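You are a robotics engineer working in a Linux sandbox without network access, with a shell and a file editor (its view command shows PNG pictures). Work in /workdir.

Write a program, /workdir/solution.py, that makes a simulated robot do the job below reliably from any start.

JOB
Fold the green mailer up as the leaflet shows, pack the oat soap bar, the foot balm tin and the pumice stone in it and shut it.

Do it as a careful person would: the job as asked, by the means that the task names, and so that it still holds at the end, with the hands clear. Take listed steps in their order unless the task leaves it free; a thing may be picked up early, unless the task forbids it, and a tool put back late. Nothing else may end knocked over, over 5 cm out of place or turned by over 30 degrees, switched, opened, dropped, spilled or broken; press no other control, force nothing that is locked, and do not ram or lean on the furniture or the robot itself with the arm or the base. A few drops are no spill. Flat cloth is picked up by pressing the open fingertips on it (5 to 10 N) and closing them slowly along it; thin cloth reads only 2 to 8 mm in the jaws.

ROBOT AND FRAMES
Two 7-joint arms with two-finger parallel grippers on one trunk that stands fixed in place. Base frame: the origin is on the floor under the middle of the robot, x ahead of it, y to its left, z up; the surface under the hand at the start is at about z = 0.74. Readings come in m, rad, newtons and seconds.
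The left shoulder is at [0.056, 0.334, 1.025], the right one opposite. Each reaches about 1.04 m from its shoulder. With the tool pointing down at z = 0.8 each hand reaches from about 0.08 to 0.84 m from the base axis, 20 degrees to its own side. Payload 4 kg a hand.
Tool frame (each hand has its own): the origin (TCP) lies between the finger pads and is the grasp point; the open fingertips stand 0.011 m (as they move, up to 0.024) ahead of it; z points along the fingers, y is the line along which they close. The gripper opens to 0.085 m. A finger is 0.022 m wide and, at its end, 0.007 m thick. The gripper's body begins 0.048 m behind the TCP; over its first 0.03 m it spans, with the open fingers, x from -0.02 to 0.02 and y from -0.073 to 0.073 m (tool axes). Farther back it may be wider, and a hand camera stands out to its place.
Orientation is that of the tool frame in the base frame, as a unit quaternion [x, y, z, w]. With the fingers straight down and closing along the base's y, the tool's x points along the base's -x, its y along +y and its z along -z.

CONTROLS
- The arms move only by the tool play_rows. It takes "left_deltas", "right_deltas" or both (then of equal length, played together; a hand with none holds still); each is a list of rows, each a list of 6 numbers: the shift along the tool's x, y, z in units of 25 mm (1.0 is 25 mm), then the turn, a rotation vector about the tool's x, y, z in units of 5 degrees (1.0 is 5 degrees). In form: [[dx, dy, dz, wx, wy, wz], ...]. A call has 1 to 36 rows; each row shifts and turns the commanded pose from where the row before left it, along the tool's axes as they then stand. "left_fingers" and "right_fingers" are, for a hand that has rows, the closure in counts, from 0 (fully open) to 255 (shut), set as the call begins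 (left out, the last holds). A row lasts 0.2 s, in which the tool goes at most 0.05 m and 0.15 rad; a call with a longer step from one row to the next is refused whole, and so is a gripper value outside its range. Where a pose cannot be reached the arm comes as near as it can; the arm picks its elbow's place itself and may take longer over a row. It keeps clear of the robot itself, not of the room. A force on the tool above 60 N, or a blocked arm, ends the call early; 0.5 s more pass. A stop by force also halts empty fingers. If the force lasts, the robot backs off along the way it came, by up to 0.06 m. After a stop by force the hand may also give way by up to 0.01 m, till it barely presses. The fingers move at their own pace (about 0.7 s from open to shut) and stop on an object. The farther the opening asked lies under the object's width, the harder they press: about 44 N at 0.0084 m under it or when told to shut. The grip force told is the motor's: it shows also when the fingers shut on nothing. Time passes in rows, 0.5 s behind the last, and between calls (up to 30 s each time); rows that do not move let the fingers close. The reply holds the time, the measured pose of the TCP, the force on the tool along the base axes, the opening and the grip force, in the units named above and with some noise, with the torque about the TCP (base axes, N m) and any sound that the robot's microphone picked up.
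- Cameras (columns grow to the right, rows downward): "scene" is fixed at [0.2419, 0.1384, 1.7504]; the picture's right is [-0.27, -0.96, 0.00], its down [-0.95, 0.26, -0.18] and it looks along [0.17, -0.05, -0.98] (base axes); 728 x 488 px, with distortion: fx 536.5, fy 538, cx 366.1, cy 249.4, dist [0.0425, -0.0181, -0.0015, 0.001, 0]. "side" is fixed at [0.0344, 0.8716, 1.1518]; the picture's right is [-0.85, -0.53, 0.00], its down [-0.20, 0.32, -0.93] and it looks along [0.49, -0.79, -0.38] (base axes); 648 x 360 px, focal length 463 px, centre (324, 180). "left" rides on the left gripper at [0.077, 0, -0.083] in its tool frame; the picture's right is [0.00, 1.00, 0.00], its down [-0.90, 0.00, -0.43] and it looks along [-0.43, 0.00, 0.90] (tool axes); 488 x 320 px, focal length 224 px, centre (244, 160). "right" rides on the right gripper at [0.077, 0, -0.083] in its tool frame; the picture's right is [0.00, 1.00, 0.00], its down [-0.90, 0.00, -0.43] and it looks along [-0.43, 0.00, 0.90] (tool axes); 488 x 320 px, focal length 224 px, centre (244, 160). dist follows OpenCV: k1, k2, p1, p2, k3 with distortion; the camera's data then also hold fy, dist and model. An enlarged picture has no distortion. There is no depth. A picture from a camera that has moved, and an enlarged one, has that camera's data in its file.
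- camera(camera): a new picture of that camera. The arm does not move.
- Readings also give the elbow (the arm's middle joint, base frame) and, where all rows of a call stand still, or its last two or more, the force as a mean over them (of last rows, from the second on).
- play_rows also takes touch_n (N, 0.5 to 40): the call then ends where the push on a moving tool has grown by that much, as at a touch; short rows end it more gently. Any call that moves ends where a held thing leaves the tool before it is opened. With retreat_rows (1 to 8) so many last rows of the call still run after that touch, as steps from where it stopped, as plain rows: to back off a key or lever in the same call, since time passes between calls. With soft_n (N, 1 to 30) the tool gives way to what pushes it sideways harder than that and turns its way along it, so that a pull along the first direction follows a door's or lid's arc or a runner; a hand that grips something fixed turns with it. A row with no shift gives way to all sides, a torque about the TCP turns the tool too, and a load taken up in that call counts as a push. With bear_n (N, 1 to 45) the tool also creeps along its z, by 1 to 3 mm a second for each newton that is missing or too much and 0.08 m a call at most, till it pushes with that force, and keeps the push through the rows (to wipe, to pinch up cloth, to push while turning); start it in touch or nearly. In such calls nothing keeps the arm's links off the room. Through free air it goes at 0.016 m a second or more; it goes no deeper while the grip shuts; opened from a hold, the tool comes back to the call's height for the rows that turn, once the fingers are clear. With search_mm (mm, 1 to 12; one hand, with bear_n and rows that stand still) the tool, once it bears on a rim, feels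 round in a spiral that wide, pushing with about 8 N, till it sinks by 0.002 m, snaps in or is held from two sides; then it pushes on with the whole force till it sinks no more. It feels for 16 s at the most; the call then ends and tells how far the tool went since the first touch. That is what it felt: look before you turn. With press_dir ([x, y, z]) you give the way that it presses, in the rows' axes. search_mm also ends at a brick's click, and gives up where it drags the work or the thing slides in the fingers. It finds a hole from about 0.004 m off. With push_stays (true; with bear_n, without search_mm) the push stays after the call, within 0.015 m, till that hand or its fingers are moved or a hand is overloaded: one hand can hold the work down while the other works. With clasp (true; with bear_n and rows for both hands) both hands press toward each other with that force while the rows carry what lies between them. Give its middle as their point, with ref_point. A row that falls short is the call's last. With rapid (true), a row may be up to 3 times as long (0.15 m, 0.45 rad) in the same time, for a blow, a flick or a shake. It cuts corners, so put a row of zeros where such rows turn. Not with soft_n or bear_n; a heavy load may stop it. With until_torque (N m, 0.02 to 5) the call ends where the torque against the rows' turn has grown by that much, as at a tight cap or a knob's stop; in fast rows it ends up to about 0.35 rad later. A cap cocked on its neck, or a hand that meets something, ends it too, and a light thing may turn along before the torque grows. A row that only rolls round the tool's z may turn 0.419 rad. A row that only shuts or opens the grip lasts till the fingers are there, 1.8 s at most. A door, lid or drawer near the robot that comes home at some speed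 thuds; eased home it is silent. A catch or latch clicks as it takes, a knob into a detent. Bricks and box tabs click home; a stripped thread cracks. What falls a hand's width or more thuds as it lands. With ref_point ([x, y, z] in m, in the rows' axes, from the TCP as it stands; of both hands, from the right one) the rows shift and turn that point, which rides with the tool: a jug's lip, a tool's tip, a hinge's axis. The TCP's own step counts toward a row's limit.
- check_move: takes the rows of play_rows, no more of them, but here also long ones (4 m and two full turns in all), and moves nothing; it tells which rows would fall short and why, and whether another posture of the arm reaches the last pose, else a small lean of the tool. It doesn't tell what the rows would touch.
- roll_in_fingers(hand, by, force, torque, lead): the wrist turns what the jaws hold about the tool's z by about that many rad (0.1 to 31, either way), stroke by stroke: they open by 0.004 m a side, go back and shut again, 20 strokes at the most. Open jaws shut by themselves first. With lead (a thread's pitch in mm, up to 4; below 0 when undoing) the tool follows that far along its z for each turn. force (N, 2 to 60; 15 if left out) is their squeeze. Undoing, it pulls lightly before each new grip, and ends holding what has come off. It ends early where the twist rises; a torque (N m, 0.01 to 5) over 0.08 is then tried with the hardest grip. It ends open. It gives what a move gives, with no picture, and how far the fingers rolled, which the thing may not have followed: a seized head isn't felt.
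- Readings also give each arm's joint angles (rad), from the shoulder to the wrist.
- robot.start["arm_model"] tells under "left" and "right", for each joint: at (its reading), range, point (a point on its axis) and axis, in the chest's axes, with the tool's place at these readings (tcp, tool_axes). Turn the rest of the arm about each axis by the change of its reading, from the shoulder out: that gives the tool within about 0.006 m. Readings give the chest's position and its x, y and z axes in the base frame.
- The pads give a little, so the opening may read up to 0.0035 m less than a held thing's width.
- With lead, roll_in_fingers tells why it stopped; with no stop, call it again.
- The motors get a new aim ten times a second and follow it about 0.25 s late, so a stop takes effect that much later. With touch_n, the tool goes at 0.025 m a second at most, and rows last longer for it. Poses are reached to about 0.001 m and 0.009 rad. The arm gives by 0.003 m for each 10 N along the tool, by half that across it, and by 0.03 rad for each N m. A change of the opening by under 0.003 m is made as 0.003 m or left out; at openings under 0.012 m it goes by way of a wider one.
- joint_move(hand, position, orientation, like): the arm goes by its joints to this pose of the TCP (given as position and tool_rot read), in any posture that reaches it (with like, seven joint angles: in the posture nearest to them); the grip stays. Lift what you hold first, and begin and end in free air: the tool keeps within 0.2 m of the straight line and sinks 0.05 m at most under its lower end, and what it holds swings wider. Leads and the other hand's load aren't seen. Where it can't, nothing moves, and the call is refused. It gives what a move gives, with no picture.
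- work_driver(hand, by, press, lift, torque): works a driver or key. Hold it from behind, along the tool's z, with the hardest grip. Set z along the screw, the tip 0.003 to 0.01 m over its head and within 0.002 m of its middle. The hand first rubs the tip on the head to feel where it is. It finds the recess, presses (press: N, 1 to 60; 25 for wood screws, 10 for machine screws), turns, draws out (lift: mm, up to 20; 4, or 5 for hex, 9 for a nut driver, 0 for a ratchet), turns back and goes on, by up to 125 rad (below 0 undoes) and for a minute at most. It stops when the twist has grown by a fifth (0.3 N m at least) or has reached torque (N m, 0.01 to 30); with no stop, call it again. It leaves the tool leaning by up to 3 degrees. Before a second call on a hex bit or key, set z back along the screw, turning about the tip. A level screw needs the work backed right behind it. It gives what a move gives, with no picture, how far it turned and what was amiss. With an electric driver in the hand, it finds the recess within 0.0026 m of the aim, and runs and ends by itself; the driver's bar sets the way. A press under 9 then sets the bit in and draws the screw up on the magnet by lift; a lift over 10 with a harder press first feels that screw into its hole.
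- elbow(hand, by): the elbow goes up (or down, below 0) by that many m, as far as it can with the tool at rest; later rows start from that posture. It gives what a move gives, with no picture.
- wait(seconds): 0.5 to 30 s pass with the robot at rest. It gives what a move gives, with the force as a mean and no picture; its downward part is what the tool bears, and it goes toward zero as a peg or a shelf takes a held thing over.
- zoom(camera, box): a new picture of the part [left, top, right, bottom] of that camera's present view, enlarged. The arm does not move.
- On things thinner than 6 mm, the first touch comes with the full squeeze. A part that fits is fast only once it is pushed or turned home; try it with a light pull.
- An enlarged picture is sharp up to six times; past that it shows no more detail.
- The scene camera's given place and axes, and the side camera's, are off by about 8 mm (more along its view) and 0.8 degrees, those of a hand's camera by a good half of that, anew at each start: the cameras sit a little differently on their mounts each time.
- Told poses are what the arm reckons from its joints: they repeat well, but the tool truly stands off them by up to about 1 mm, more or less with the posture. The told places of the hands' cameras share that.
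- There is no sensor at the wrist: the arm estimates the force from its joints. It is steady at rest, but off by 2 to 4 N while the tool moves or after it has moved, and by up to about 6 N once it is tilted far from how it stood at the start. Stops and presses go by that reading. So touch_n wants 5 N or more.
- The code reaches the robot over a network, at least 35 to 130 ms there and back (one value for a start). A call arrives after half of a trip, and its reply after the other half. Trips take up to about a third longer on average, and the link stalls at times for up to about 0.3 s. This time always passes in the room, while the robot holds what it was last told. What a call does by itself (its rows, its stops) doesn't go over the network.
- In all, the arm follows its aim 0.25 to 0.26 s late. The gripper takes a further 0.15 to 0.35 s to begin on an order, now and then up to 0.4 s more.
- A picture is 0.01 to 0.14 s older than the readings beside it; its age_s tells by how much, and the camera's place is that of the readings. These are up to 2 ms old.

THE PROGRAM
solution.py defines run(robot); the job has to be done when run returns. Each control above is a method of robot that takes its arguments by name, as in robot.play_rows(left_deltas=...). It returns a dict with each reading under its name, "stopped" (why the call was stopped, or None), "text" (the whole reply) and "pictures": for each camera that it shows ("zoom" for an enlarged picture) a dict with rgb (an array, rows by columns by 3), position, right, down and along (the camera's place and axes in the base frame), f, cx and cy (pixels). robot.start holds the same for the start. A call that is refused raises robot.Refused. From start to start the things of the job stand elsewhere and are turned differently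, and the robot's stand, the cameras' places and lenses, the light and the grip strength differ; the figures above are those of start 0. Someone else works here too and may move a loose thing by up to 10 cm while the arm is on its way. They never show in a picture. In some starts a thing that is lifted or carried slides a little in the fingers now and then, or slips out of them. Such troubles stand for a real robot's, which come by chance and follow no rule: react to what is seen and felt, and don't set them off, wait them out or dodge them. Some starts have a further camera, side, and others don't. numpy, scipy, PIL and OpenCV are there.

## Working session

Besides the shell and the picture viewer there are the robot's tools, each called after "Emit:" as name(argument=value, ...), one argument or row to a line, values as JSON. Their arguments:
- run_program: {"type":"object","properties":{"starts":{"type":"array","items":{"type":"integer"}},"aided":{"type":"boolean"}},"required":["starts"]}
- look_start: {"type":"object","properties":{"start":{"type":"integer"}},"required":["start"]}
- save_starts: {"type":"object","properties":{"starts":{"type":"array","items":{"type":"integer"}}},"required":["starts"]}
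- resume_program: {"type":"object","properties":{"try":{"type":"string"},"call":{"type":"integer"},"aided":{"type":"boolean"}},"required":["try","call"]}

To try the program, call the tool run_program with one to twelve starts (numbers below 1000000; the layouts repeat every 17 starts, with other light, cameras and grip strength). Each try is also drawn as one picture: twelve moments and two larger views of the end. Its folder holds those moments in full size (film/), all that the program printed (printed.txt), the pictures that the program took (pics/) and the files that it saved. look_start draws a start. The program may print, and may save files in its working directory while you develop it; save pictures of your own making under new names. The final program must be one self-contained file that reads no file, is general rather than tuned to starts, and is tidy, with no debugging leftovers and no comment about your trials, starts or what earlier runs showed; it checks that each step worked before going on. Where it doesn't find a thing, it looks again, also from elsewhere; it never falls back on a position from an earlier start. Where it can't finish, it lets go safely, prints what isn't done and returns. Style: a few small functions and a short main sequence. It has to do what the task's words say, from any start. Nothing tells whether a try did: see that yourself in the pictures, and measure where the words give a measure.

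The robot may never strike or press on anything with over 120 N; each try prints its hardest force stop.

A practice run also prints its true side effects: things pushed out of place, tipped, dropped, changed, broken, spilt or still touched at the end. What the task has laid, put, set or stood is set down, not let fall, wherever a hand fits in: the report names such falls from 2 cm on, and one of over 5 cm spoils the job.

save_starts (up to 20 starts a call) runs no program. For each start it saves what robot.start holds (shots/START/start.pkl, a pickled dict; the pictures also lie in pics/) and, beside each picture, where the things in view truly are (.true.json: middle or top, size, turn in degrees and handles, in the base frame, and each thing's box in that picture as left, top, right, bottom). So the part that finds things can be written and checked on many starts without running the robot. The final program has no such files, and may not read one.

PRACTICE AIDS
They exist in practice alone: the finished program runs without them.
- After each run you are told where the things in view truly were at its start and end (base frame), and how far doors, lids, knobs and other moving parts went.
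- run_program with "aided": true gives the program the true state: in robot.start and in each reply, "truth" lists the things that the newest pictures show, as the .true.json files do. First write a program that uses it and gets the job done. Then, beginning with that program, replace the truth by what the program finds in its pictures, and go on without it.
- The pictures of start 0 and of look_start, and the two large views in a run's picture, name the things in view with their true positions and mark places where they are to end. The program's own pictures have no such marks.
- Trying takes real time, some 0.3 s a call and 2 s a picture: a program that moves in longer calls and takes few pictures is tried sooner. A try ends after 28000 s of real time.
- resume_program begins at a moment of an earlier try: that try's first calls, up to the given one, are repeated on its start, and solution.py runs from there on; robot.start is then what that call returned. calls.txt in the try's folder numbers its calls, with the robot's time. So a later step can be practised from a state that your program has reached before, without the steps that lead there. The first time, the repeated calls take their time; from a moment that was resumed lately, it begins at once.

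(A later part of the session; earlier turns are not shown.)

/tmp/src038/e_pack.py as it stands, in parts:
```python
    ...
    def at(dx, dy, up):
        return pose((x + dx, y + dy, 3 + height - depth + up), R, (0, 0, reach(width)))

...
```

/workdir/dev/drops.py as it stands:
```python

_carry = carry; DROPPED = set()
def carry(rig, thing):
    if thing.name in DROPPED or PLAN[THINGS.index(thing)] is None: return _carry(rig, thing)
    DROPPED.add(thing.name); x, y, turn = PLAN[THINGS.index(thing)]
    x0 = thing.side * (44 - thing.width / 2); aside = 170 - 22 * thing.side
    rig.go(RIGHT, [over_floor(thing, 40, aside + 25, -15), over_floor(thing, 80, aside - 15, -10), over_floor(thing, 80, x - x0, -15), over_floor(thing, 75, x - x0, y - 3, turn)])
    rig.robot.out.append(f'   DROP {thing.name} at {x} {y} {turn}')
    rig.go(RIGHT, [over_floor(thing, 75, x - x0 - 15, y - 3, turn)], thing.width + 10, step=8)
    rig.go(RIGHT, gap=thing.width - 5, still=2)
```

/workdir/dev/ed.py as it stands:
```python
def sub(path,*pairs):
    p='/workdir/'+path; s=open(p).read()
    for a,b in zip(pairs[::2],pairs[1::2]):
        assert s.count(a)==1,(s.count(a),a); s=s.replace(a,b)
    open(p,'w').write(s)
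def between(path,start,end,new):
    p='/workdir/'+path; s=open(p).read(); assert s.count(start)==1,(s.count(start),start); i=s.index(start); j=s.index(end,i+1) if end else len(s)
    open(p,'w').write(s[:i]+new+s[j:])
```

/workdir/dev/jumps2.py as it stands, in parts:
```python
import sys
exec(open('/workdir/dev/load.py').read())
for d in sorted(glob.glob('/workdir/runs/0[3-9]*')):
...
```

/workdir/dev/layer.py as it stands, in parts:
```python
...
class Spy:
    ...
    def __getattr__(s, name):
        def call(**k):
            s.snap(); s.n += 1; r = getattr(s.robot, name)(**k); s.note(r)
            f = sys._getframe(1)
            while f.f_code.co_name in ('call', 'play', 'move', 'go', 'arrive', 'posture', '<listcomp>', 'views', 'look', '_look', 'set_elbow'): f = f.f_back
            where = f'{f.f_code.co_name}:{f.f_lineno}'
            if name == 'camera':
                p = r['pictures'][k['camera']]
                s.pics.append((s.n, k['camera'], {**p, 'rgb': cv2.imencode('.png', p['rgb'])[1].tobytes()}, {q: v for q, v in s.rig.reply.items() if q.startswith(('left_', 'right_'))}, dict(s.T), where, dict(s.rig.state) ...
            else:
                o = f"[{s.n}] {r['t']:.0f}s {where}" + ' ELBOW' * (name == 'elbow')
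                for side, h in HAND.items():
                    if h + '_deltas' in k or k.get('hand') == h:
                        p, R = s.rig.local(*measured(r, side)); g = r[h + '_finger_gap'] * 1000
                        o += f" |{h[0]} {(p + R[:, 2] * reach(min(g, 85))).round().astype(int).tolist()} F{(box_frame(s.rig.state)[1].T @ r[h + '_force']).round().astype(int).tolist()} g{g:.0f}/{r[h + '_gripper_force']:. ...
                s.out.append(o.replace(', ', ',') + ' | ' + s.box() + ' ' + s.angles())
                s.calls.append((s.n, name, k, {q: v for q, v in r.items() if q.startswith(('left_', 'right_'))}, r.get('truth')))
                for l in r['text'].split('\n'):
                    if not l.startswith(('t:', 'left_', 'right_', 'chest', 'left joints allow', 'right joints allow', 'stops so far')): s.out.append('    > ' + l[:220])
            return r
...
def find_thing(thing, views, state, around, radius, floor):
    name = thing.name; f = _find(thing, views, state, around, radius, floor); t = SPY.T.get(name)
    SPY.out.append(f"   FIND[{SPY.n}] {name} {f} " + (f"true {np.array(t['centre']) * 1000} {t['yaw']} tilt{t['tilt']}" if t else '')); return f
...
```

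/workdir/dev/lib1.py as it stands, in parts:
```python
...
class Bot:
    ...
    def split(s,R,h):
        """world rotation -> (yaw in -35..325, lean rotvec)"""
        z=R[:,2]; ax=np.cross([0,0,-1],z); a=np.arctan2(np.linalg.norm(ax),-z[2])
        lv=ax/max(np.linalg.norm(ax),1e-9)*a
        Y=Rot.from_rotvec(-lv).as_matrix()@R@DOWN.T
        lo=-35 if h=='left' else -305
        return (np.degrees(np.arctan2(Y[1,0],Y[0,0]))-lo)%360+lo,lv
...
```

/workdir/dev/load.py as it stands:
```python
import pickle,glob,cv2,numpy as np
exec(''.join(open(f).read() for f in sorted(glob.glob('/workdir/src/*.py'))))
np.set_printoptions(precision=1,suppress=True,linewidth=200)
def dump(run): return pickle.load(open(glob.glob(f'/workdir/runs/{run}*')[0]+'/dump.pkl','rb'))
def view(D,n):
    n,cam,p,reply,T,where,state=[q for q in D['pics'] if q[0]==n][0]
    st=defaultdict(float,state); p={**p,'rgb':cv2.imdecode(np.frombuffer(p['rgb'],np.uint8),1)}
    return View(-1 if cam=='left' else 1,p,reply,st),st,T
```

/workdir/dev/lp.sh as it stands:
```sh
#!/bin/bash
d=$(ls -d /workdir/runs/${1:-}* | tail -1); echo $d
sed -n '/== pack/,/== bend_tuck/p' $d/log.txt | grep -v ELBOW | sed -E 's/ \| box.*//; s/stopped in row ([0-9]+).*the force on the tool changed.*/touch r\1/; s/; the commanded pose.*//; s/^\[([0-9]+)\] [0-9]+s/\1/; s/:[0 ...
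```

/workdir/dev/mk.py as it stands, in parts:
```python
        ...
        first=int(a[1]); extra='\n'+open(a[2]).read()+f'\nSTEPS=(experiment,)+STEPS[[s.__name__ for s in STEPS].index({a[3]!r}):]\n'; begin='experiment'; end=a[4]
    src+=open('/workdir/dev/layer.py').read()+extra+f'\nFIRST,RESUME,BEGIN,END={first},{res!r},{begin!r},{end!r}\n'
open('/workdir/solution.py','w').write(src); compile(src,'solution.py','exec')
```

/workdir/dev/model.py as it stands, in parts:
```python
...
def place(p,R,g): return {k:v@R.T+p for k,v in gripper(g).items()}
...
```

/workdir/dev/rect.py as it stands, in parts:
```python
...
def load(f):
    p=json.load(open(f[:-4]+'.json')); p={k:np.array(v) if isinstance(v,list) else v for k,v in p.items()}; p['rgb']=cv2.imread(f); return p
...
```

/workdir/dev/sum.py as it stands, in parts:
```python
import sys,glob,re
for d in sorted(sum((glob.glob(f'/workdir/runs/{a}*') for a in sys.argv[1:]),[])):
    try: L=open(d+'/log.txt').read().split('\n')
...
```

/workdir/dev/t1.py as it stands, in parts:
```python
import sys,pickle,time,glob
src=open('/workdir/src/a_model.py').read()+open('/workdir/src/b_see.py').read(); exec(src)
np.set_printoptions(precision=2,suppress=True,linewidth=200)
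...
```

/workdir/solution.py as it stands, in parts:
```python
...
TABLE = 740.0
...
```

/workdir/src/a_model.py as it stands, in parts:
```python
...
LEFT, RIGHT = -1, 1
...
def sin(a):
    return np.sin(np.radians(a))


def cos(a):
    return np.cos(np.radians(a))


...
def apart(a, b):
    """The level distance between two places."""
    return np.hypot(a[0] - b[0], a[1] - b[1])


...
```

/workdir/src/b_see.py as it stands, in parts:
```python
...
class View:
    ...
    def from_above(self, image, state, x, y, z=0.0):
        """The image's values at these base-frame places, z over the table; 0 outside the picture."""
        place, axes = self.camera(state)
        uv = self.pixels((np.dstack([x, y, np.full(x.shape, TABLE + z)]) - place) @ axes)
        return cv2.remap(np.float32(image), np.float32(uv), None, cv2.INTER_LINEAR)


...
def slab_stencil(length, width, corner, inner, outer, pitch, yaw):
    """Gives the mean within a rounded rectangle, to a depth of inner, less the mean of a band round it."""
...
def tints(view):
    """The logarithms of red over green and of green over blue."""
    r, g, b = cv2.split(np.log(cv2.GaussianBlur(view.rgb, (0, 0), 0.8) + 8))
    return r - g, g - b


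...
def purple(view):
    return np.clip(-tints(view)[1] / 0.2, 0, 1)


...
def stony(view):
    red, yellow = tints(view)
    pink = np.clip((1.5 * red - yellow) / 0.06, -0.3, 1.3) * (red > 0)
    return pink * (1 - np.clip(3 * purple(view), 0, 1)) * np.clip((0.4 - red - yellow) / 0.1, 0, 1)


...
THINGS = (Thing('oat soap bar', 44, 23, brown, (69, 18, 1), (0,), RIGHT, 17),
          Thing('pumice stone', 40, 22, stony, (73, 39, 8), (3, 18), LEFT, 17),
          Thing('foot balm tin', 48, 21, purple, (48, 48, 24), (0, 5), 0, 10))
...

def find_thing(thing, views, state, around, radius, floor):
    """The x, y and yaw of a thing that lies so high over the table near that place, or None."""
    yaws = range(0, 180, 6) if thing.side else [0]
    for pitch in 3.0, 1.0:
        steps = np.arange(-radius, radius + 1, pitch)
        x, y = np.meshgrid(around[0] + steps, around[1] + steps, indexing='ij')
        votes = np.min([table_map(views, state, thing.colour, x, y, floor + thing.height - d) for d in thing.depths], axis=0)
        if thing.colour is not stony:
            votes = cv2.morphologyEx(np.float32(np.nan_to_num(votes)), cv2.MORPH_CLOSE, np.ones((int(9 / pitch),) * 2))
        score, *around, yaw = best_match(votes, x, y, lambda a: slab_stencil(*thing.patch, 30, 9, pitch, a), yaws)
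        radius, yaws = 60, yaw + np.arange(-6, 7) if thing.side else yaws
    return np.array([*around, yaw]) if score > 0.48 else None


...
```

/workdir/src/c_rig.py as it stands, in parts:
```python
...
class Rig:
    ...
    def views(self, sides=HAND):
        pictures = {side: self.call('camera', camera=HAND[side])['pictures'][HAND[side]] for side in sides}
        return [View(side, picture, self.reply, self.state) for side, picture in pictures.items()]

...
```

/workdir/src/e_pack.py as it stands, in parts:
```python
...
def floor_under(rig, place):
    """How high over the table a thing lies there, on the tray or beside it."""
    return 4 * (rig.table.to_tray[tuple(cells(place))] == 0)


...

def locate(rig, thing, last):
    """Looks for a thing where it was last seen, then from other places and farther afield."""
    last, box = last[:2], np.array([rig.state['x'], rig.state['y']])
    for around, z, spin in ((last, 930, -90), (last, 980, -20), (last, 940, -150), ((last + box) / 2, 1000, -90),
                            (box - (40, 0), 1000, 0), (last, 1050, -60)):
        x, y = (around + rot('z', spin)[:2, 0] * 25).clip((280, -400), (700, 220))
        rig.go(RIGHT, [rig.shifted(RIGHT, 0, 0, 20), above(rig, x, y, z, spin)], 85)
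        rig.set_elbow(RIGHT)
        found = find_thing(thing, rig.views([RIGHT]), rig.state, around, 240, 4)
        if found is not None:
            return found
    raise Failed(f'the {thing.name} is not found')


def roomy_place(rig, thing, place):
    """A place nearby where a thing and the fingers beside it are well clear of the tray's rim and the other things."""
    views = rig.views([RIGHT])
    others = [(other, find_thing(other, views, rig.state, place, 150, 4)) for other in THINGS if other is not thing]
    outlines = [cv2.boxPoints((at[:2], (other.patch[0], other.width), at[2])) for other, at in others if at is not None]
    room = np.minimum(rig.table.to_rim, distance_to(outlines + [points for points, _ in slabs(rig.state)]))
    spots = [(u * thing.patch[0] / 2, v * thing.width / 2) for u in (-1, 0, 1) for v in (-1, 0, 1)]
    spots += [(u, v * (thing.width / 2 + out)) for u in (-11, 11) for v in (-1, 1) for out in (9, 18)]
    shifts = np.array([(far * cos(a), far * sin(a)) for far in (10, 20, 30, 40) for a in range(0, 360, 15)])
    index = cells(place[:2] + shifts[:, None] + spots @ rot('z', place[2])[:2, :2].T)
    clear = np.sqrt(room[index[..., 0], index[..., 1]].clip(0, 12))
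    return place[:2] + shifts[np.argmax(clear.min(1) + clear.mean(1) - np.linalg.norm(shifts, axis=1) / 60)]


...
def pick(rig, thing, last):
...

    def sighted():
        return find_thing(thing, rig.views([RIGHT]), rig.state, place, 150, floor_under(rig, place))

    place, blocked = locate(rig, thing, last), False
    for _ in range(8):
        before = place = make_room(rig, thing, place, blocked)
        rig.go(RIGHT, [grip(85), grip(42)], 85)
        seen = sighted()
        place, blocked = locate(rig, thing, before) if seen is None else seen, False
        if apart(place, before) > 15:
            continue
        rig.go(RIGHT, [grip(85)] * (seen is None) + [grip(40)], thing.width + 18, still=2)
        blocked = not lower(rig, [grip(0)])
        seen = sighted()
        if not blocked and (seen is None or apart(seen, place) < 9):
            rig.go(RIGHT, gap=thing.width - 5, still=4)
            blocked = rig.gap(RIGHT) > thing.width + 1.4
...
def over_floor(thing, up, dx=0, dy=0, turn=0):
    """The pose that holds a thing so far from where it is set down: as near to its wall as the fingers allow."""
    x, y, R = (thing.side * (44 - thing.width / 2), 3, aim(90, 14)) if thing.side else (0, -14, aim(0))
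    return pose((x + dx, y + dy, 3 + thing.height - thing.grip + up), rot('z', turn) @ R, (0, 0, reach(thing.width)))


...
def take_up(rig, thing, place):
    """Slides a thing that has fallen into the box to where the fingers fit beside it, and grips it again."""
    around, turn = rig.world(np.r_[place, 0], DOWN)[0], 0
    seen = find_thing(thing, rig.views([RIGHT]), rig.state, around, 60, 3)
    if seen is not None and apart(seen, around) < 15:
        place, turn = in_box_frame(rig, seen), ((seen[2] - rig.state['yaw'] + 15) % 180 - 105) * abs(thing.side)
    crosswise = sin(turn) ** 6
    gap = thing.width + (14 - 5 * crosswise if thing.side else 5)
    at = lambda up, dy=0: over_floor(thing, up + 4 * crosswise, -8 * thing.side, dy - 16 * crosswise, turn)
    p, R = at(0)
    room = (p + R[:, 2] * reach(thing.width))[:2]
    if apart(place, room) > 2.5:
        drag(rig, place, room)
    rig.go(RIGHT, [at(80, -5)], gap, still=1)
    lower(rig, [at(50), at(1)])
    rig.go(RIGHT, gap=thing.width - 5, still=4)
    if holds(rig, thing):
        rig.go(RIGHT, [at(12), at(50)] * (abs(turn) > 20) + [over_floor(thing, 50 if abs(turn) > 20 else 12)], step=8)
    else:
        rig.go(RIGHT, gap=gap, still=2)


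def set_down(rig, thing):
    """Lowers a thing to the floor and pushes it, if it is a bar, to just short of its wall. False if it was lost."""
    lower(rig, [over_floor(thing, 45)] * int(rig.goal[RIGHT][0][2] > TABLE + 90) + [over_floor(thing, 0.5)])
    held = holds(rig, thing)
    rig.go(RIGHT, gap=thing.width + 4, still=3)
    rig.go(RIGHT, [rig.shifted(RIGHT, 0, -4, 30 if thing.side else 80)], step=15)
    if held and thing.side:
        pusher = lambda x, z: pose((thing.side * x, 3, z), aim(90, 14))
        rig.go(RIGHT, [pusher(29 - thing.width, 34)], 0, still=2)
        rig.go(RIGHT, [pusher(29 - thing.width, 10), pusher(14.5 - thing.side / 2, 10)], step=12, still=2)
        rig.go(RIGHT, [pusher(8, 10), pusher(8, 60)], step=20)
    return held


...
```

View /tmp/m.png

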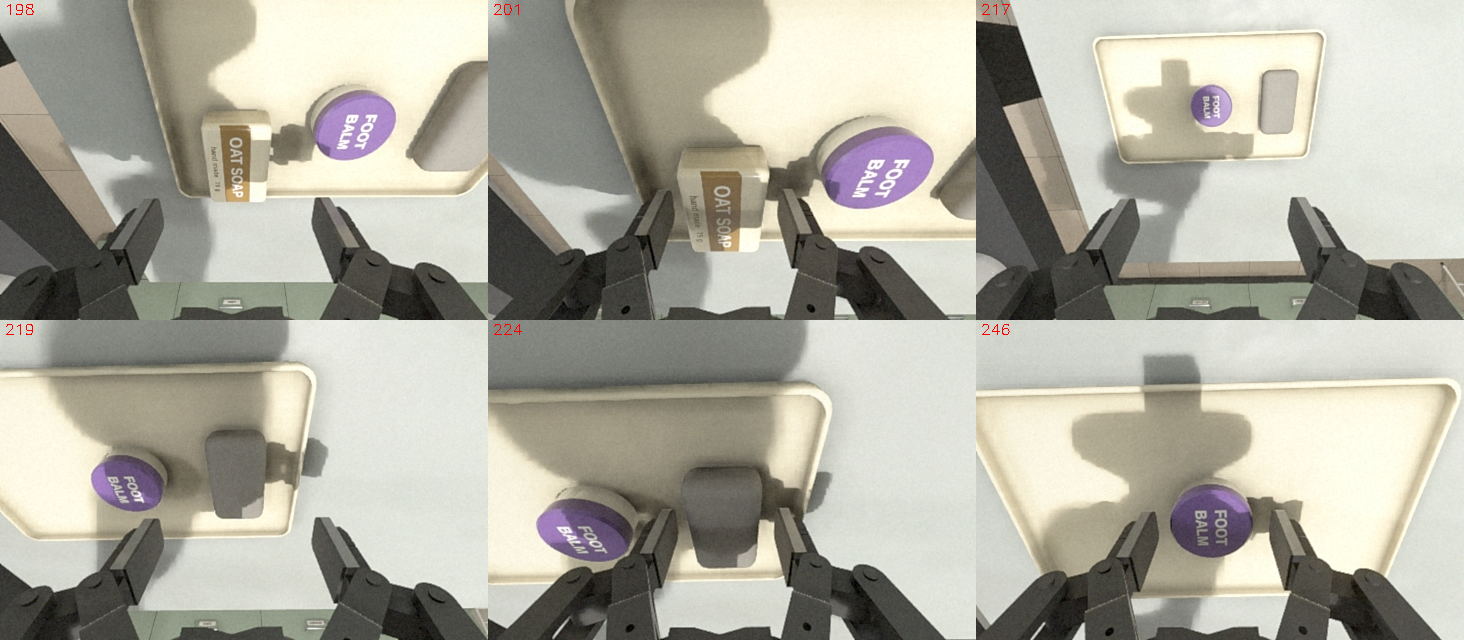

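```bash
cd /workdir && cat > dev/pum.py <<'E'
import sys
exec(open('/workdir/dev/load.py').read())
th=THINGS[1]; bm=best_match; S=[0]
def best_match(*a,**k):
    r=bm(*a,**k); S[0]=r; return r
for d in sorted(sum((glob.glob(f'/workdir/runs/{a}*') for a in sys.argv[1:]),[])):
    try: D=pickle.load(open(d+'/dump.pkl','rb')); L=open(d+'/log.txt').read()
    except Exception: continue
    o=[]
    for n in re.findall(r'FIND\[(\d+)\] pumice',L)[:4]:
        v,st,T=view(D,int(n)); t=T[th.name]; c=np.array(t['centre'])*1000
        f=find_thing(th,[v],st,c[:2]+(7,-9),150,c[2]-751)
        u,w=np.meshgrid(np.arange(-30,31,3.),np.arange(-14,15,3.)); x=c[0]+u*cos(t['yaw'])-w*sin(t['yaw']); y=c[1]+u*sin(t['yaw'])+w*cos(t['yaw'])
        r,yl=[np.median(v.from_above(k,st,x,y,25)) for k in tints(v)]; g=np.median(v.from_above(v.rgb[...,1],st,x,y,25))
        o.append(f"{S[0][0]:.2f} e{apart(S[0][1:],c):.0f}/{abs((S[0][3]-t['yaw']+90)%180-90):.0f} [{r*1000:.0f},{yl*1000:.0f},g{g:.0f}]")
    if o: print(d.split('/')[-1].replace('start',''),' | '.join(o))
E
python3 dev/pum.py 049 064 068 069
```

```text
049_111 0.78 e0/0 [68,51,g91] | 0.89 e3/0 [60,37,g116]
049_112 0.97 e1/1 [56,31,g151] | 0.84 e1/1 [51,32,g83]
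049_113 0.77 e1/0 [56,35,g136] | 0.76 e1/0 [71,64,g79]
049_114 0.81 e1/0 [58,38,g147] | 0.92 e1/0 [70,56,g94]
049_115 0.77 e1/0 [48,20,g218] | 0.86 e0/0 [58,44,g147]
049_116 0.93 e1/0 [56,37,g178] | 0.85 e0/1 [53,36,g131]
049_117 0.89 e1/0 [53,33,g152] | 0.77 e1/0 [35,17,g100]
049_118 0.92 e1/0 [58,34,g177] | 0.83 e1/0 [67,51,g120]
064_121 0.98 e1/1 [58,34,g152] | 0.91 e0/1 [43,10,g93]
064_122 0.65 e1/4 [59,39,g187] | 0.63 e1/1 [56,50,g96]
064_130 0.89 e0/1 [55,37,g173] | 0.65 e0/0 [61,60,g76]
064_131 0.94 e1/1 [58,28,g155] | 0.65 e0/1 [38,10,g67]
064_132 0.76 e1/2 [54,33,g147] | 0.65 e0/1 [60,53,g87]
064_133 0.85 e0/1 [56,33,g145] | 0.86 e0/0 [56,38,g105]
068_135 0.94 e1/0 [57,31,g179] | 0.91 e0/0 [47,19,g123]
068_136 0.71 e1/1 [58,44,g89] | 0.82 e1/1 [55,33,g145]
068_137 0.77 e1/1 [52,33,g161] | 0.74 e2/0 [66,52,g74]
068_138 0.78 e1/1 [56,29,g156] | 0.73 e2/0 [46,29,g99]
068_139 0.76 e3/1 [56,33,g195] | 0.86 e1/1 [50,30,g128]
068_140 0.79 e2/2 [58,33,g101] | 0.91 e1/0 [60,34,g164]
068_141 0.85 e1/1 [56,31,g133] | 0.89 e1/1 [66,44,g84]
068_142 0.94 e2/1 [73,54,g114] | 0.95 e1/0 [58,36,g142]
068_143 0.77 e1/1 [52,31,g171] | 0.47 e1/1 [47,45,g82] | 0.65 e1/1 [52,40,g97]
068_144 0.60 e1/3 [25,10,g85] | 0.81 e3/0 [53,28,g128]
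068_145 0.58 e2/1 [20,2,g92] | 0.78 e2/0 [42,19,g105]
068_146 0.67 e1/2 [52,35,g190] | 0.53 e1/1 [38,31,g109]
069_143 0.83 e1/1 [53,32,g174] | 0.43 e1/1 [49,46,g78] | 0.65 e1/1 [53,38,g92] | 0.31 e4/1 [54,53,g62]
```

```bash
cd /workdir && cat > dev/pum2.py <<'E'
import sys
exec(open('/workdir/dev/load.py').read())
from multiprocessing import Pool
bm=best_match; S=[0]
def best_match(*a,**k):
    r=bm(*a,**k); S[0]=r; return r
def mk(k,s):
    def f(view):
        red, yellow = tints(view)
        pink = np.clip((k * red - yellow) / s, -0.3, 1.3) * (red > 0)
        return pink * (1 - np.clip(3 * purple(view), 0, 1)) * np.clip((0.4 - red - yellow) / 0.1, 0, 1)
    return f
VAR=[(1.5,.06),(1.8,.06),(2,.07),(2.3,.08),(2,.05),(1.7,.045)]
def one(d):
    global stony
    cv2.setNumThreads(1)
    try: D=pickle.load(open(d+'/dump.pkl','rb')); L=open(d+'/log.txt').read()
    except Exception: return []
    out=[]
    for n in sorted(set(re.findall(r'FIND\[(\d+)\]',L)))[:12]:
        v,st,T=view(D,int(n)); t=T['pumice stone']; c=np.array(t['centre'])*1000; here=f'FIND[{n}] pumice' in L; gone=c[1]>140
        if not(here or gone): continue
        row=[]
        for k,s in VAR:
            stony=mk(k,s); th=THINGS[1]._replace(colour=stony)
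            find_thing(th,[v],st,c[:2]+(7,-9) if here else v.place[:2],150 if here else 200,4)
            row.append((S[0][0],apart(S[0][1:],c),abs((S[0][3]-t['yaw']+90)%180-90)))
        out.append((here,d[-12:],n,row))
    return out
with Pool(6) as p: R=sum(p.map(one,sorted(sum((glob.glob(f'/workdir/runs/{a}*') for a in sys.argv[1:]),[]))),[])
for i,v in enumerate(VAR):
    A=np.array([r[3][i] for r in R if r[0]]); B=np.array([r[3][i] for r in R if not r[0] and r[3][i][1]>30])
    print(v,len(A),'true',np.round(np.sort(A[:,0])[:6]*100),'err',np.sort(A[:,1])[-3:],np.sort(A[:,2])[-3:],'false',len(B),np.round(np.sort(B[:,0])[-6:]*100))
E
python3 dev/pum2.py 049 064 068 069 039 040
```

```text
(1.5, 0.06) 87 true [31. 40. 43. 46. 47. 49.] err [ 3.2  4.  12.2] [3. 4. 7.] false 100 [47. 47. 47. 50. 50. 54.]
(1.8, 0.06) 87 true [38. 50. 52. 58. 60. 62.] err [  4.1  12.2 209.3] [3. 3. 7.] false 100 [67. 68. 69. 70. 74. 77.]
(2, 0.07) 87 true [33. 42. 43. 49. 49. 50.] err [115.7 179.5 209.3] [ 7. 44. 89.] false 100 [68. 68. 71. 72. 74. 77.]
(2.3, 0.08) 87 true [29. 30. 33. 34. 35. 36.] err [179.5 190.8 209.3] [85. 87. 89.] false 100 [72. 72. 72. 75. 76. 78.]
(2, 0.05) 87 true [43. 55. 56. 57. 60. 63.] err [116.7 179.5 209.3] [ 7. 45. 85.] false 100 [71. 71. 73. 76. 78. 84.]
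(1.7, 0.045) 87 true [45. 60. 63. 68. 69. 73.] err [ 3.2  4.1 12.2] [3. 3. 7.] false 100 [69. 70. 70. 74. 77. 82.]
```

```bash
cd /workdir && sed -e 's/^VAR=.*/VAR=[(1.5,.06),(1.7,.045)]/' -e "s/row.append((S\[0\]\[0\],/row.append((S[0][0],/" -e "s/%180-90)))/%180-90),S[0][1],S[0][2],D['marks']['pack']['table']['edge'],*D['marks']['pack']['table']['tray']))/" dev/pum2.py > dev/pum3.py && cat >> dev/pum3.py <<'E'
for i in 0,1:
  for r in sorted([r for r in R if not r[0] and r[3][i][1]>30],key=lambda r:-r[3][i][0])[:12]: print(i,r[1],r[2],np.round(r[3][i],2)*[100,0,0,1,1,1,1,1])
for r in R:
    if r[0] and (r[3][0][1]>3.5 or r[3][0][0]<.5): print(r[1],r[2],np.round(r[3][0],2)[:3]*[100,1,1])
E
python3 dev/pum3.py 049 064 068 069 039 040
```

```text
(1.5, 0.06) 87 true [31. 40. 43. 46. 47. 49.] err [ 3.2  4.  12.2] [3. 4. 7.] false 100 [47. 47. 47. 50. 50. 54.]
(1.7, 0.045) 87 true [45. 60. 63. 68. 69. 73.] err [ 3.2  4.1 12.2] [3. 3. 7.] false 100 [69. 70. 70. 74. 77. 82.]
0 /039_start16 231 [  54.     0.     0.   208.6 -108.4  220.   408.   -64. ]
0 068_start144 246 [  50.     0.     0.   294.4 -160.1  324.   492.  -140. ]
0 049_start116 220 [  50.     0.     0.   168.1 -139.   224.   392.  -128. ]
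0 049_start114 242 [  47.     0.     0.   223.4 -265.3  276.   456.  -180. ]
0 049_start115 233 [  47.     0.     0.   310.4 -129.9  324.   528.   -88. ]
0 /039_start25 230 [  47.     0.     0.   298.6 -160.8  324.   488.  -140. ]
0 049_start118 227 [  45.     0.     0.   212.6 -152.3  220.   408.   -64. ]
0 /039_start25 228 [  44.     0.     0.   265.9 -126.1  324.   488.  -140. ]
0 /039_start16 212 [ 44.    0.    0.  187.9 -23.2 220.  408.  -64. ]
0 /039_start25 209 [  43.     0.     0.   265.2 -125.   324.   488.  -140. ]
0 068_start142 242 [  42.     0.     0.   258.8 -141.5  272.   440.  -164. ]
0 068_start141 251 [  42.    0.    0.  214. -296.  220.  388. -220.]
1 049_start115 233 [  82.     0.     0.   310.4 -129.9  324.   528.   -88. ]
1 068_start142 242 [  77.     0.     0.   263.8 -142.5  272.   440.  -164. ]
1 /039_start25 230 [  74.     0.     0.   310.6 -134.8  324.   488.  -140. ]
1 049_start114 244 [  70.     0.     0.   263.9 -255.9  276.   456.  -180. ]
1 068_start146 237 [  70.     0.     0.   312.9 -188.8  324.   524.  -128. ]
1 /039_start23 229 [  69.     0.     0.   262.4 -269.7  272.   440.  -164. ]
1 068_start144 246 [  67.     0.     0.   308.4 -131.1  324.   492.  -140. ]
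1 049_start112 231 [  67.     0.     0.   315.  -214.2  324.   524.  -132. ]
1 049_start118 227 [  66.     0.     0.   213.6 -152.3  220.   408.   -64. ]
1 068_start144 244 [  66.     0.     0.   268.3 -273.5  324.   492.  -140. ]
1 /039_start25 228 [  66.     0.     0.   265.9 -276.1  324.   488.  -140. ]
1 s/040_start3 317 [  65.     0.     0.   299.3 -150.   372.   620.  -192. ]
s/040_start2 238 [40.  12.2  7. ]
s/040_start2 240 [49.  1.  0.]
s/040_start2 246 [50.   1.4  0. ]
s/040_start2 248 [46.   3.2  2. ]
068_start143 260 [47.  1.  1.]
069_start143 219 [43.  1.  1.]
069_start143 224 [31.  4.  1.]
```

```bash
cd /workdir && python3 - <<'E'
exec(open('dev/ed.py').read())
sub('src/b_see.py','''def find_thing(thing, views, state, around, radius, floor):
    """The x, y and yaw of a thing that lies so high over the table near that place, or None."""''','''def find_thing(thing, views, state, around, radius, floor, edge):
    """The x, y and yaw of a thing that lies so high over the table near that place and beyond its edge, or None."""''',
"best_match(votes, x, y, lambda a: slab_stencil(*thing.patch, 30, 9, pitch, a), yaws)","best_match(votes, x, y, stencil, yaws, 1.0 * (x < edge + 12))",
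"        score, *around, yaw =","        stencil = lambda yaw: slab_stencil(*thing.patch, 30, 9, pitch, yaw)\n        score, *around, yaw =")
sub('src/e_pack.py','def locate(','''def sight(rig, thing, around, radius=150, floor=4):
    return find_thing(thing, rig.views([RIGHT]), rig.state, around, radius, floor, rig.table.edge)


def locate(''',"find_thing(thing, rig.views([RIGHT]), rig.state, around, 240, 4)","sight(rig, thing, around, 240)",
"    views = rig.views([RIGHT])\n","","find_thing(other, views, rig.state, place, 150, 4)","sight(rig, other, place)",
"""    def sighted():
        return find_thing(thing, rig.views([RIGHT]), rig.state, place, 150, floor_under(rig, place))

""","","        seen = sighted()\n        place,","        seen = sight(rig, thing, place, floor=floor_under(rig, place))\n        place,",
"        seen = sighted()\n        if not","        seen = sight(rig, thing, place, floor=floor_under(rig, place))\n        if not",
"find_thing(thing, rig.views([RIGHT]), rig.state, around, 60, 3)","sight(rig, thing, around, 60)")
sub('dev/layer.py',"def find_thing(thing, views, state, around, radius, floor):","def find_thing(thing, views, state, around, radius, floor, edge):","around, radius, floor); t =","around, radius, floor, edge); t =","'look', '_look',","'look', '_look', 'sight',")
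sub('dev/pum3.py',"150 if here else 200,4)","150 if here else 200,4,D['marks']['pack']['table']['edge'])","VAR=[(1.5,.06),(1.7,.045)]","VAR=[(1.5,.06),(1.7,.045),(1.6,.05),(1.8,.05)]")
E
python3 dev/pum3.py 049 064 068 069 039 040 | head -22
```

```text
(1.5, 0.06) 87 true [31. 40. 43. 46. 47. 49.] err [ 3.2  4.  12.2] [3. 4. 7.] false 100 [34. 35. 37. 39. 40. 46.]
(1.7, 0.045) 87 true [45. 60. 63. 68. 69. 73.] err [ 3.2  4.1 12.2] [3. 3. 7.] false 100 [44. 45. 49. 50. 51. 54.]
(1.6, 0.05) 87 true [39. 52. 55. 56. 64. 64.] err [ 3.2  4.  12.2] [3. 3. 7.] false 100 [40. 41. 44. 46. 48. 51.]
(1.8, 0.05) 87 true [44. 57. 59. 62. 68. 69.] err [ 4.1 12.2 24.2] [ 3.  7. 83.] false 100 [39. 41. 42. 47. 48. 50.]
0 /039_start25 209 [  46.     0.     0.   566.2 -140.   324.   488.  -140. ]
0 /039_start25 228 [  40.     0.     0.   570.9 -119.1  324.   488.  -140. ]
0 069_start143 243 [ 39.    0.    0.  564.4 -17.6 276.  488.  -36. ]
0 s/040_start3 302 [  37.     0.     0.   624.7 -235.9  372.   620.  -192. ]
0 049_start115 231 [ 35.    0.    0.  593.8 -91.6 324.  528.  -88. ]
0 068_start143 347 [ 34.    0.    0.  568.5 -57.8 276.  488.  -36. ]
0 /039_start15 204 [ 32.    0.    0.  349.4 -87.  220.  424.  -68. ]
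0 /039_start16 212 [ 28.    0.    0.  332.9 -57.2 220.  408.  -64. ]
0 /039_start25 211 [  25.     0.     0.   570.9 -143.2  324.   488.  -140. ]
0 068_start136 234 [  24.     0.     0.   464.5 -165.2  224.   388.  -124. ]
0 069_start143 241 [ 23.    0.    0.  567.1 -55.  276.  488.  -36. ]
0 s/040_start3 291 [  23.     0.     0.   668.6 -249.9  372.   620.  -192. ]
1 /039_start25 228 [  54.     0.     0.   570.9 -120.1  324.   488.  -140. ]
1 069_start143 243 [ 51.    0.    0.  563.4 -17.6 276.  488.  -36. ]
1 s/040_start3 302 [  50.     0.     0.   623.7 -235.9  372.   620.  -192. ]
1 /039_start25 209 [  49.     0.     0.   566.2 -139.   324.   488.  -140. ]
1 049_start115 231 [ 45.    0.    0.  598.8 -88.6 324.  528.  -88. ]
1 068_start143 347 [ 44.    0.    0.  568.5 -57.8 276.  488.  -36. ]
```

```bash
cd /workdir && sed -i 's|(1.5 \* red - yellow) / 0.06|(1.6 * red - yellow) / 0.05|' src/b_see.py && grep -n "1.6 \* red" src/b_see.py && python3 dev/mk.py resume 068_start135 pack pack && cat dev/drops.py >> solution.py && echo 'PLAN=[(35,-8,70),(-20,-8,-50),(45,-10,0)]' >> solution.py
```

```text
275:    pink = np.clip((1.6 * red - yellow) / 0.05, -0.3, 1.3) * (red > 0)
068_start135 call 184
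```

Emit:
resume_program(
  try="068_start135",
  call=184,
  aided=true,
)

```text
start 135: the program ran to its end; ended at 310 s after 29 calls; force stops 0; side effects: gift mailer lid is still touched; gift mailer left dust is still touched; gift soap is still touched; gift mailer front is still touched; gift soap was dropped, not set down; oat soap bar was let fall 7 cm into its place; picture: runs/070_start135/film.png
truly, at the start (base frame, m): green mailer middle [0.405, 0.209, 0.741], turned -48.0 degrees; oat soap bar middle [0.331, -0.055, 0.755], turned -97.0 degrees; green mailer inside top [0.408, 0.212, 0.743], turned -48.0 degrees; foot balm tin middle [0.408, -0.065, 0.754], turned -97.0 degrees; pumice stone middle [0.486, -0.074, 0.755], turned -97.0 degrees; green mailer lid middle [0.528, 0.318, 0.741], turned to -0.0 degrees (shut 90.0, open 0.0); green mailer tuck flap middle [0.586, 0.37, 0.741], turned to -0.0 degrees (shut 90.0, open 0.0); green mailer left lid wing middle [0.463, 0.392, 0.741], turned to 0.0 degrees (shut 90.0, open 0.0); green mailer back wall middle [0.467, 0.265, 0.741], turned to -0.0 degrees (shut 90.0, open 0.0); green mailer right lid wing middle [0.593, 0.245, 0.741], turned to 0.0 degrees (shut 90.0, open 0.0); green mailer left back ear middle [0.394, 0.345, 0.741], turned to 0.0 degrees (shut 90.0, open 0.0); green mailer right back ear middle [0.538, 0.182, 0.741], turned to 0.0 degrees (shut 90.0, open 0.0); gift tray middle [0.408, -0.065, 0.746], turned -97.0 degrees; green mailer left outer wall middle [0.327, 0.297, 0.741], turned to -0.0 degrees (shut 90.0, open 0.0); green mailer right outer wall middle [0.483, 0.121, 0.741], turned to -0.0 degrees (shut 90.0, open 0.0); green mailer left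 wall top middle [0.305, 0.322, 0.741], turned to 0.0 degrees (shut 90.0, open 0.0)
truly, at the end (base frame, m): green mailer middle [0.46, 0.21, 0.741], turned -90.0 degrees; oat soap bar middle [0.45, 0.194, 0.754], turned 71.0 degrees; green mailer inside top [0.464, 0.21, 0.743], turned -90.0 degrees; foot balm tin middle [0.408, -0.065, 0.754], turned -97.0 degrees; pumice stone middle [0.486, -0.074, 0.755], turned -97.0 degrees; green mailer left lid wing middle [0.513, 0.309, 0.853], turned to 0.1 degrees (shut 90.0, open 0.0); green mailer front wall middle [0.406, 0.21, 0.77], turned to 89.8 degrees (shut 90.0, open 0.0); green mailer right inner wall middle [0.461, 0.129, 0.771], turned to 86.1 degrees (shut 90.0, open 0.0); green mailer back wall middle [0.514, 0.211, 0.771], turned to 90.0 degrees (shut 90.0, open 0.0); green mailer right wall top middle [0.461, 0.125, 0.799], turned to 93.2 degrees (shut 90.0, open 0.0); green mailer right front ear middle [0.43, 0.125, 0.769], turned to 89.5 degrees (shut 90.0, open 0.0); green mailer right outer wall middle [0.461, 0.122, 0.771], turned to 89.5 degrees (shut 90.0, open 0.0); green mailer right back ear middle [0.491, 0.125, 0.769], turned to 89.5 degrees (shut 90.0, open 0.0); green mailer lid middle [0.514, 0.211, 0.852], turned to -0.0 degrees (shut 90.0, open 0.0); green mailer left wall top middle [0.459, 0.295, 0.799], turned to 92.8 degrees (shut 90.0, open 0.0); green mailer tuck flap middle [0.513, 0.211, 0.93], turned to 0.9 degrees (shut 90.0, open 0.0)
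truly, parts that move: green mailer lid turns from 90 (shut) to 0 (open) degrees: -0 at the start, -0.1 to 8.1 on the way, -0 at the end; green mailer tuck flap turns from 90 (shut) to 0 (open) degrees: -0 at the start, -0 to 2.1 on the way, 0.9 at the end; green mailer left lid wing turns from 90 (shut) to 0 (open) degrees: 0 at the start, 0 to 0.3 on the way, 0.1 at the end; green mailer back wall turns from 90 (shut) to 0 (open) degrees: -0 at the start, -0 to 90.8 on the way, 90 at the end; green mailer right lid wing turns from 90 (shut) to 0 (open) degrees: 0 at the start, 0 to 0 on the way, 0 at the end; green mailer left back ear turns from 90 (shut) to 0 (open) degrees: 0 at the start, 0 to 163.9 on the way, 89.5 at the end; green mailer right back ear turns from 90 (shut) to 0 (open) degrees: 0 at the start, 0 to 159.9 on the way, 89.5 at the end; green mailer left outer wall turns from 90 (shut) to 0 (open) degrees: -0 at the start, -0 to 90.4 on the way, 89.5 at the end
CRASH Traceback (most recent call last):
  File "solution.py", line 1395, in run
    spy.out.append('== ' + step.__name__); step(rig)
                                           ~~~~^^^^^
  File "solution.py", line 1153, in pack
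    inside = stow(rig, thing, inside)
  File "solution.py", line 1140, in stow
    take_up(rig, thing, place)
    ~~~~~~~^^^^^^^^^^^^^^^^^^^
  File "solution.py", line 1106, in take_up
    rig.go(RIGHT, [at(12), at(50)] * (abs(turn) > 20) + [over_floor(thing, 50 if abs(turn) > 20 else 12)], step=8)
                  ~~~~~~~~~~~~~~~~~^~~~~~~~~~~~~~~~~~
TypeError: can't multiply sequence by non-int of type 'numpy.bool'
```

```bash
cd /workdir && python3 - <<'E'
exec(open('dev/ed.py').read())
sub('src/e_pack.py',"[at(12), at(50)] * (abs(turn) > 20) + [over_floor(thing, 50 if abs(turn) > 20 else 12)], step=8)","[at(62), over_floor(thing, 62)], step=15)",
"[over_floor(thing, 45)] * int(rig.goal[RIGHT][0][2] > TABLE + 90) + [over_floor(thing, 0.5)]","[over_floor(thing, 45), over_floor(thing, 0.5)]")
E
dev/lp.sh | sed -n 14,40p; python3 dev/mk.py resume 068_start135 pack pack && cat dev/drops.py >> solution.py && echo 'PLAN=[(35,-8,70),(-20,-8,-50),(45,-10,0)]' >> solution.py
```

```text
198 pick [262,-131,46] F[1,0,0] g43/15
199 carry [35,-8,84] F[0,0,1] g43/15
   DROP oat soap bar at 35 -8 70
200 carry [21,-8,87] F[-1,0,3] g54/0
201 carry [21,-7,84] F[-1,0,3] g40/0
202 look_in [20,-13,99] F[-1,0,3] g40/0
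203 look_in [-29,10,125] F[0,0,1] g0/33
   NEW[204] [26.  -6.6] oat [24, -7, 15]y158t0
   FIND[205] oat soap bar [453.8 185.3  70. ] true [453. 186. 755.] 69.0 tilt0
206 drag [18,-1,103] F[0,2,2] g0/33
207 drag [19,-1,27] F[1,0,3] g0/33
    > touch r6
208 drag [9,-2,27] F[2,1,8] g0/32
209 drag [9,-3,94] F[0,1,2] g0/34
210 take_up [14,-13,93] F[-1,1,1] g55/0
211 lower [14,-8,23] F[-2,1,3] g55/0
    > touch r7
212 lower [14,-8,23] F[-2,2,13] g55/2
213 take_up [12,-9,21] F[-4,1,14] g43/16
CRASH Traceback (most recent call last):
  File "solution.py", line 1395, in run
    spy.out.append('== ' + step.__name__); step(rig)
                                           ~~~~^^^^^
  File "solution.py", line 1153, in pack
    inside = stow(rig, thing, inside)
  File "solution.py", line 1140, in stow
    take_up(rig, thing, place)
068_start135 call 184
```

Emit:
resume_program(
  try="068_start135",
  call=184,
  aided=true,
)

```text
start 135: the program ran to its end; ended at 532 s after 166 calls; force stops 0; side effects: gift mailer lid is still touched; gift mailer left dust is still touched; gift pumice was dropped, not set down; foot balm tin was let fall 5 cm into its place; pumice stone was let fall 7 cm into its place; picture: runs/071_start135/film.png
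truly, at the start (base frame, m): green mailer middle [0.405, 0.209, 0.741], turned -48.0 degrees; oat soap bar middle [0.331, -0.055, 0.755], turned -97.0 degrees; green mailer inside top [0.408, 0.212, 0.743], turned -48.0 degrees; foot balm tin middle [0.408, -0.065, 0.754], turned -97.0 degrees; pumice stone middle [0.486, -0.074, 0.755], turned -97.0 degrees; green mailer lid middle [0.528, 0.318, 0.741], turned to -0.0 degrees (shut 90.0, open 0.0); green mailer tuck flap middle [0.586, 0.37, 0.741], turned to -0.0 degrees (shut 90.0, open 0.0); green mailer left lid wing middle [0.463, 0.392, 0.741], turned to 0.0 degrees (shut 90.0, open 0.0); green mailer back wall middle [0.467, 0.265, 0.741], turned to -0.0 degrees (shut 90.0, open 0.0); green mailer right lid wing middle [0.593, 0.245, 0.741], turned to 0.0 degrees (shut 90.0, open 0.0); green mailer left back ear middle [0.394, 0.345, 0.741], turned to 0.0 degrees (shut 90.0, open 0.0); green mailer right back ear middle [0.538, 0.182, 0.741], turned to 0.0 degrees (shut 90.0, open 0.0); gift tray middle [0.408, -0.065, 0.746], turned -97.0 degrees; green mailer left outer wall middle [0.327, 0.297, 0.741], turned to -0.0 degrees (shut 90.0, open 0.0); green mailer right outer wall middle [0.483, 0.121, 0.741], turned to -0.0 degrees (shut 90.0, open 0.0); green mailer left wall top middle [0.305, 0.322, 0.741], turned to 0.0 degrees (shut 90.0, open 0.0)
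truly, at the end (base frame, m): green mailer middle [0.462, 0.209, 0.742], turned -89.0 degrees; oat soap bar middle [0.463, 0.151, 0.755], turned 1.0 degrees; green mailer inside top [0.466, 0.209, 0.743], turned -89.0 degrees; foot balm tin middle [0.434, 0.188, 0.766], turned -124.0 degrees; pumice stone middle [0.465, 0.221, 0.754], turned -49.0 degrees; green mailer left lid wing middle [0.515, 0.308, 0.853], turned to -0.1 degrees (shut 90.0, open 0.0); green mailer lid middle [0.516, 0.21, 0.852], turned to -0.1 degrees (shut 90.0, open 0.0); green mailer tuck flap middle [0.516, 0.21, 0.93], turned to 0.9 degrees (shut 90.0, open 0.0); green mailer left wall top middle [0.46, 0.294, 0.799], turned to 92.7 degrees (shut 90.0, open 0.0); green mailer left inner wall middle [0.46, 0.291, 0.771], turned to 86.6 degrees (shut 90.0, open 0.0); green mailer left outer wall middle [0.46, 0.298, 0.771], turned to 89.5 degrees (shut 90.0, open 0.0); green mailer back wall middle [0.516, 0.21, 0.771], turned to 89.8 degrees (shut 90.0, open 0.0); green mailer right lid wing middle [0.518, 0.112, 0.853], turned to 0.0 degrees (shut 90.0, open 0.0); green mailer front wall middle [0.408, 0.208, 0.77], turned to 89.6 degrees (shut 90.0, open 0.0); green mailer right wall top middle [0.464, 0.124, 0.799], turned to 91.4 degrees (shut 90.0, open 0.0); green mailer right inner wall middle [0.464, 0.127, 0.771], turned to 88.5 degrees (shut 90.0, open 0.0)
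truly, parts that move: green mailer lid turns from 90 (shut) to 0 (open) degrees: -0 at the start, -0.2 to 0.2 on the way, -0.1 at the end; green mailer tuck flap turns from 90 (shut) to 0 (open) degrees: -0 at the start, -0 to 1.3 on the way, 0.9 at the end; green mailer left lid wing turns from 90 (shut) to 0 (open) degrees: 0 at the start, -0.5 to 0.3 on the way, -0.1 at the end; green mailer back wall turns from 90 (shut) to 0 (open) degrees: -0 at the start, -0 to 90.2 on the way, 89.8 at the end; green mailer right lid wing turns from 90 (shut) to 0 (open) degrees: 0 at the start, 0 to 0 on the way, 0 at the end; green mailer left back ear turns from 90 (shut) to 0 (open) degrees: 0 at the start, 0 to 0 on the way, 0 at the end; green mailer right back ear turns from 90 (shut) to 0 (open) degrees: 0 at the start, 0 to 0 on the way, 0 at the end; green mailer left outer wall turns from 90 (shut) to 0 (open) degrees: -0 at the start, -0 to 89.5 on the way, 89.5 at the end
DONE
```

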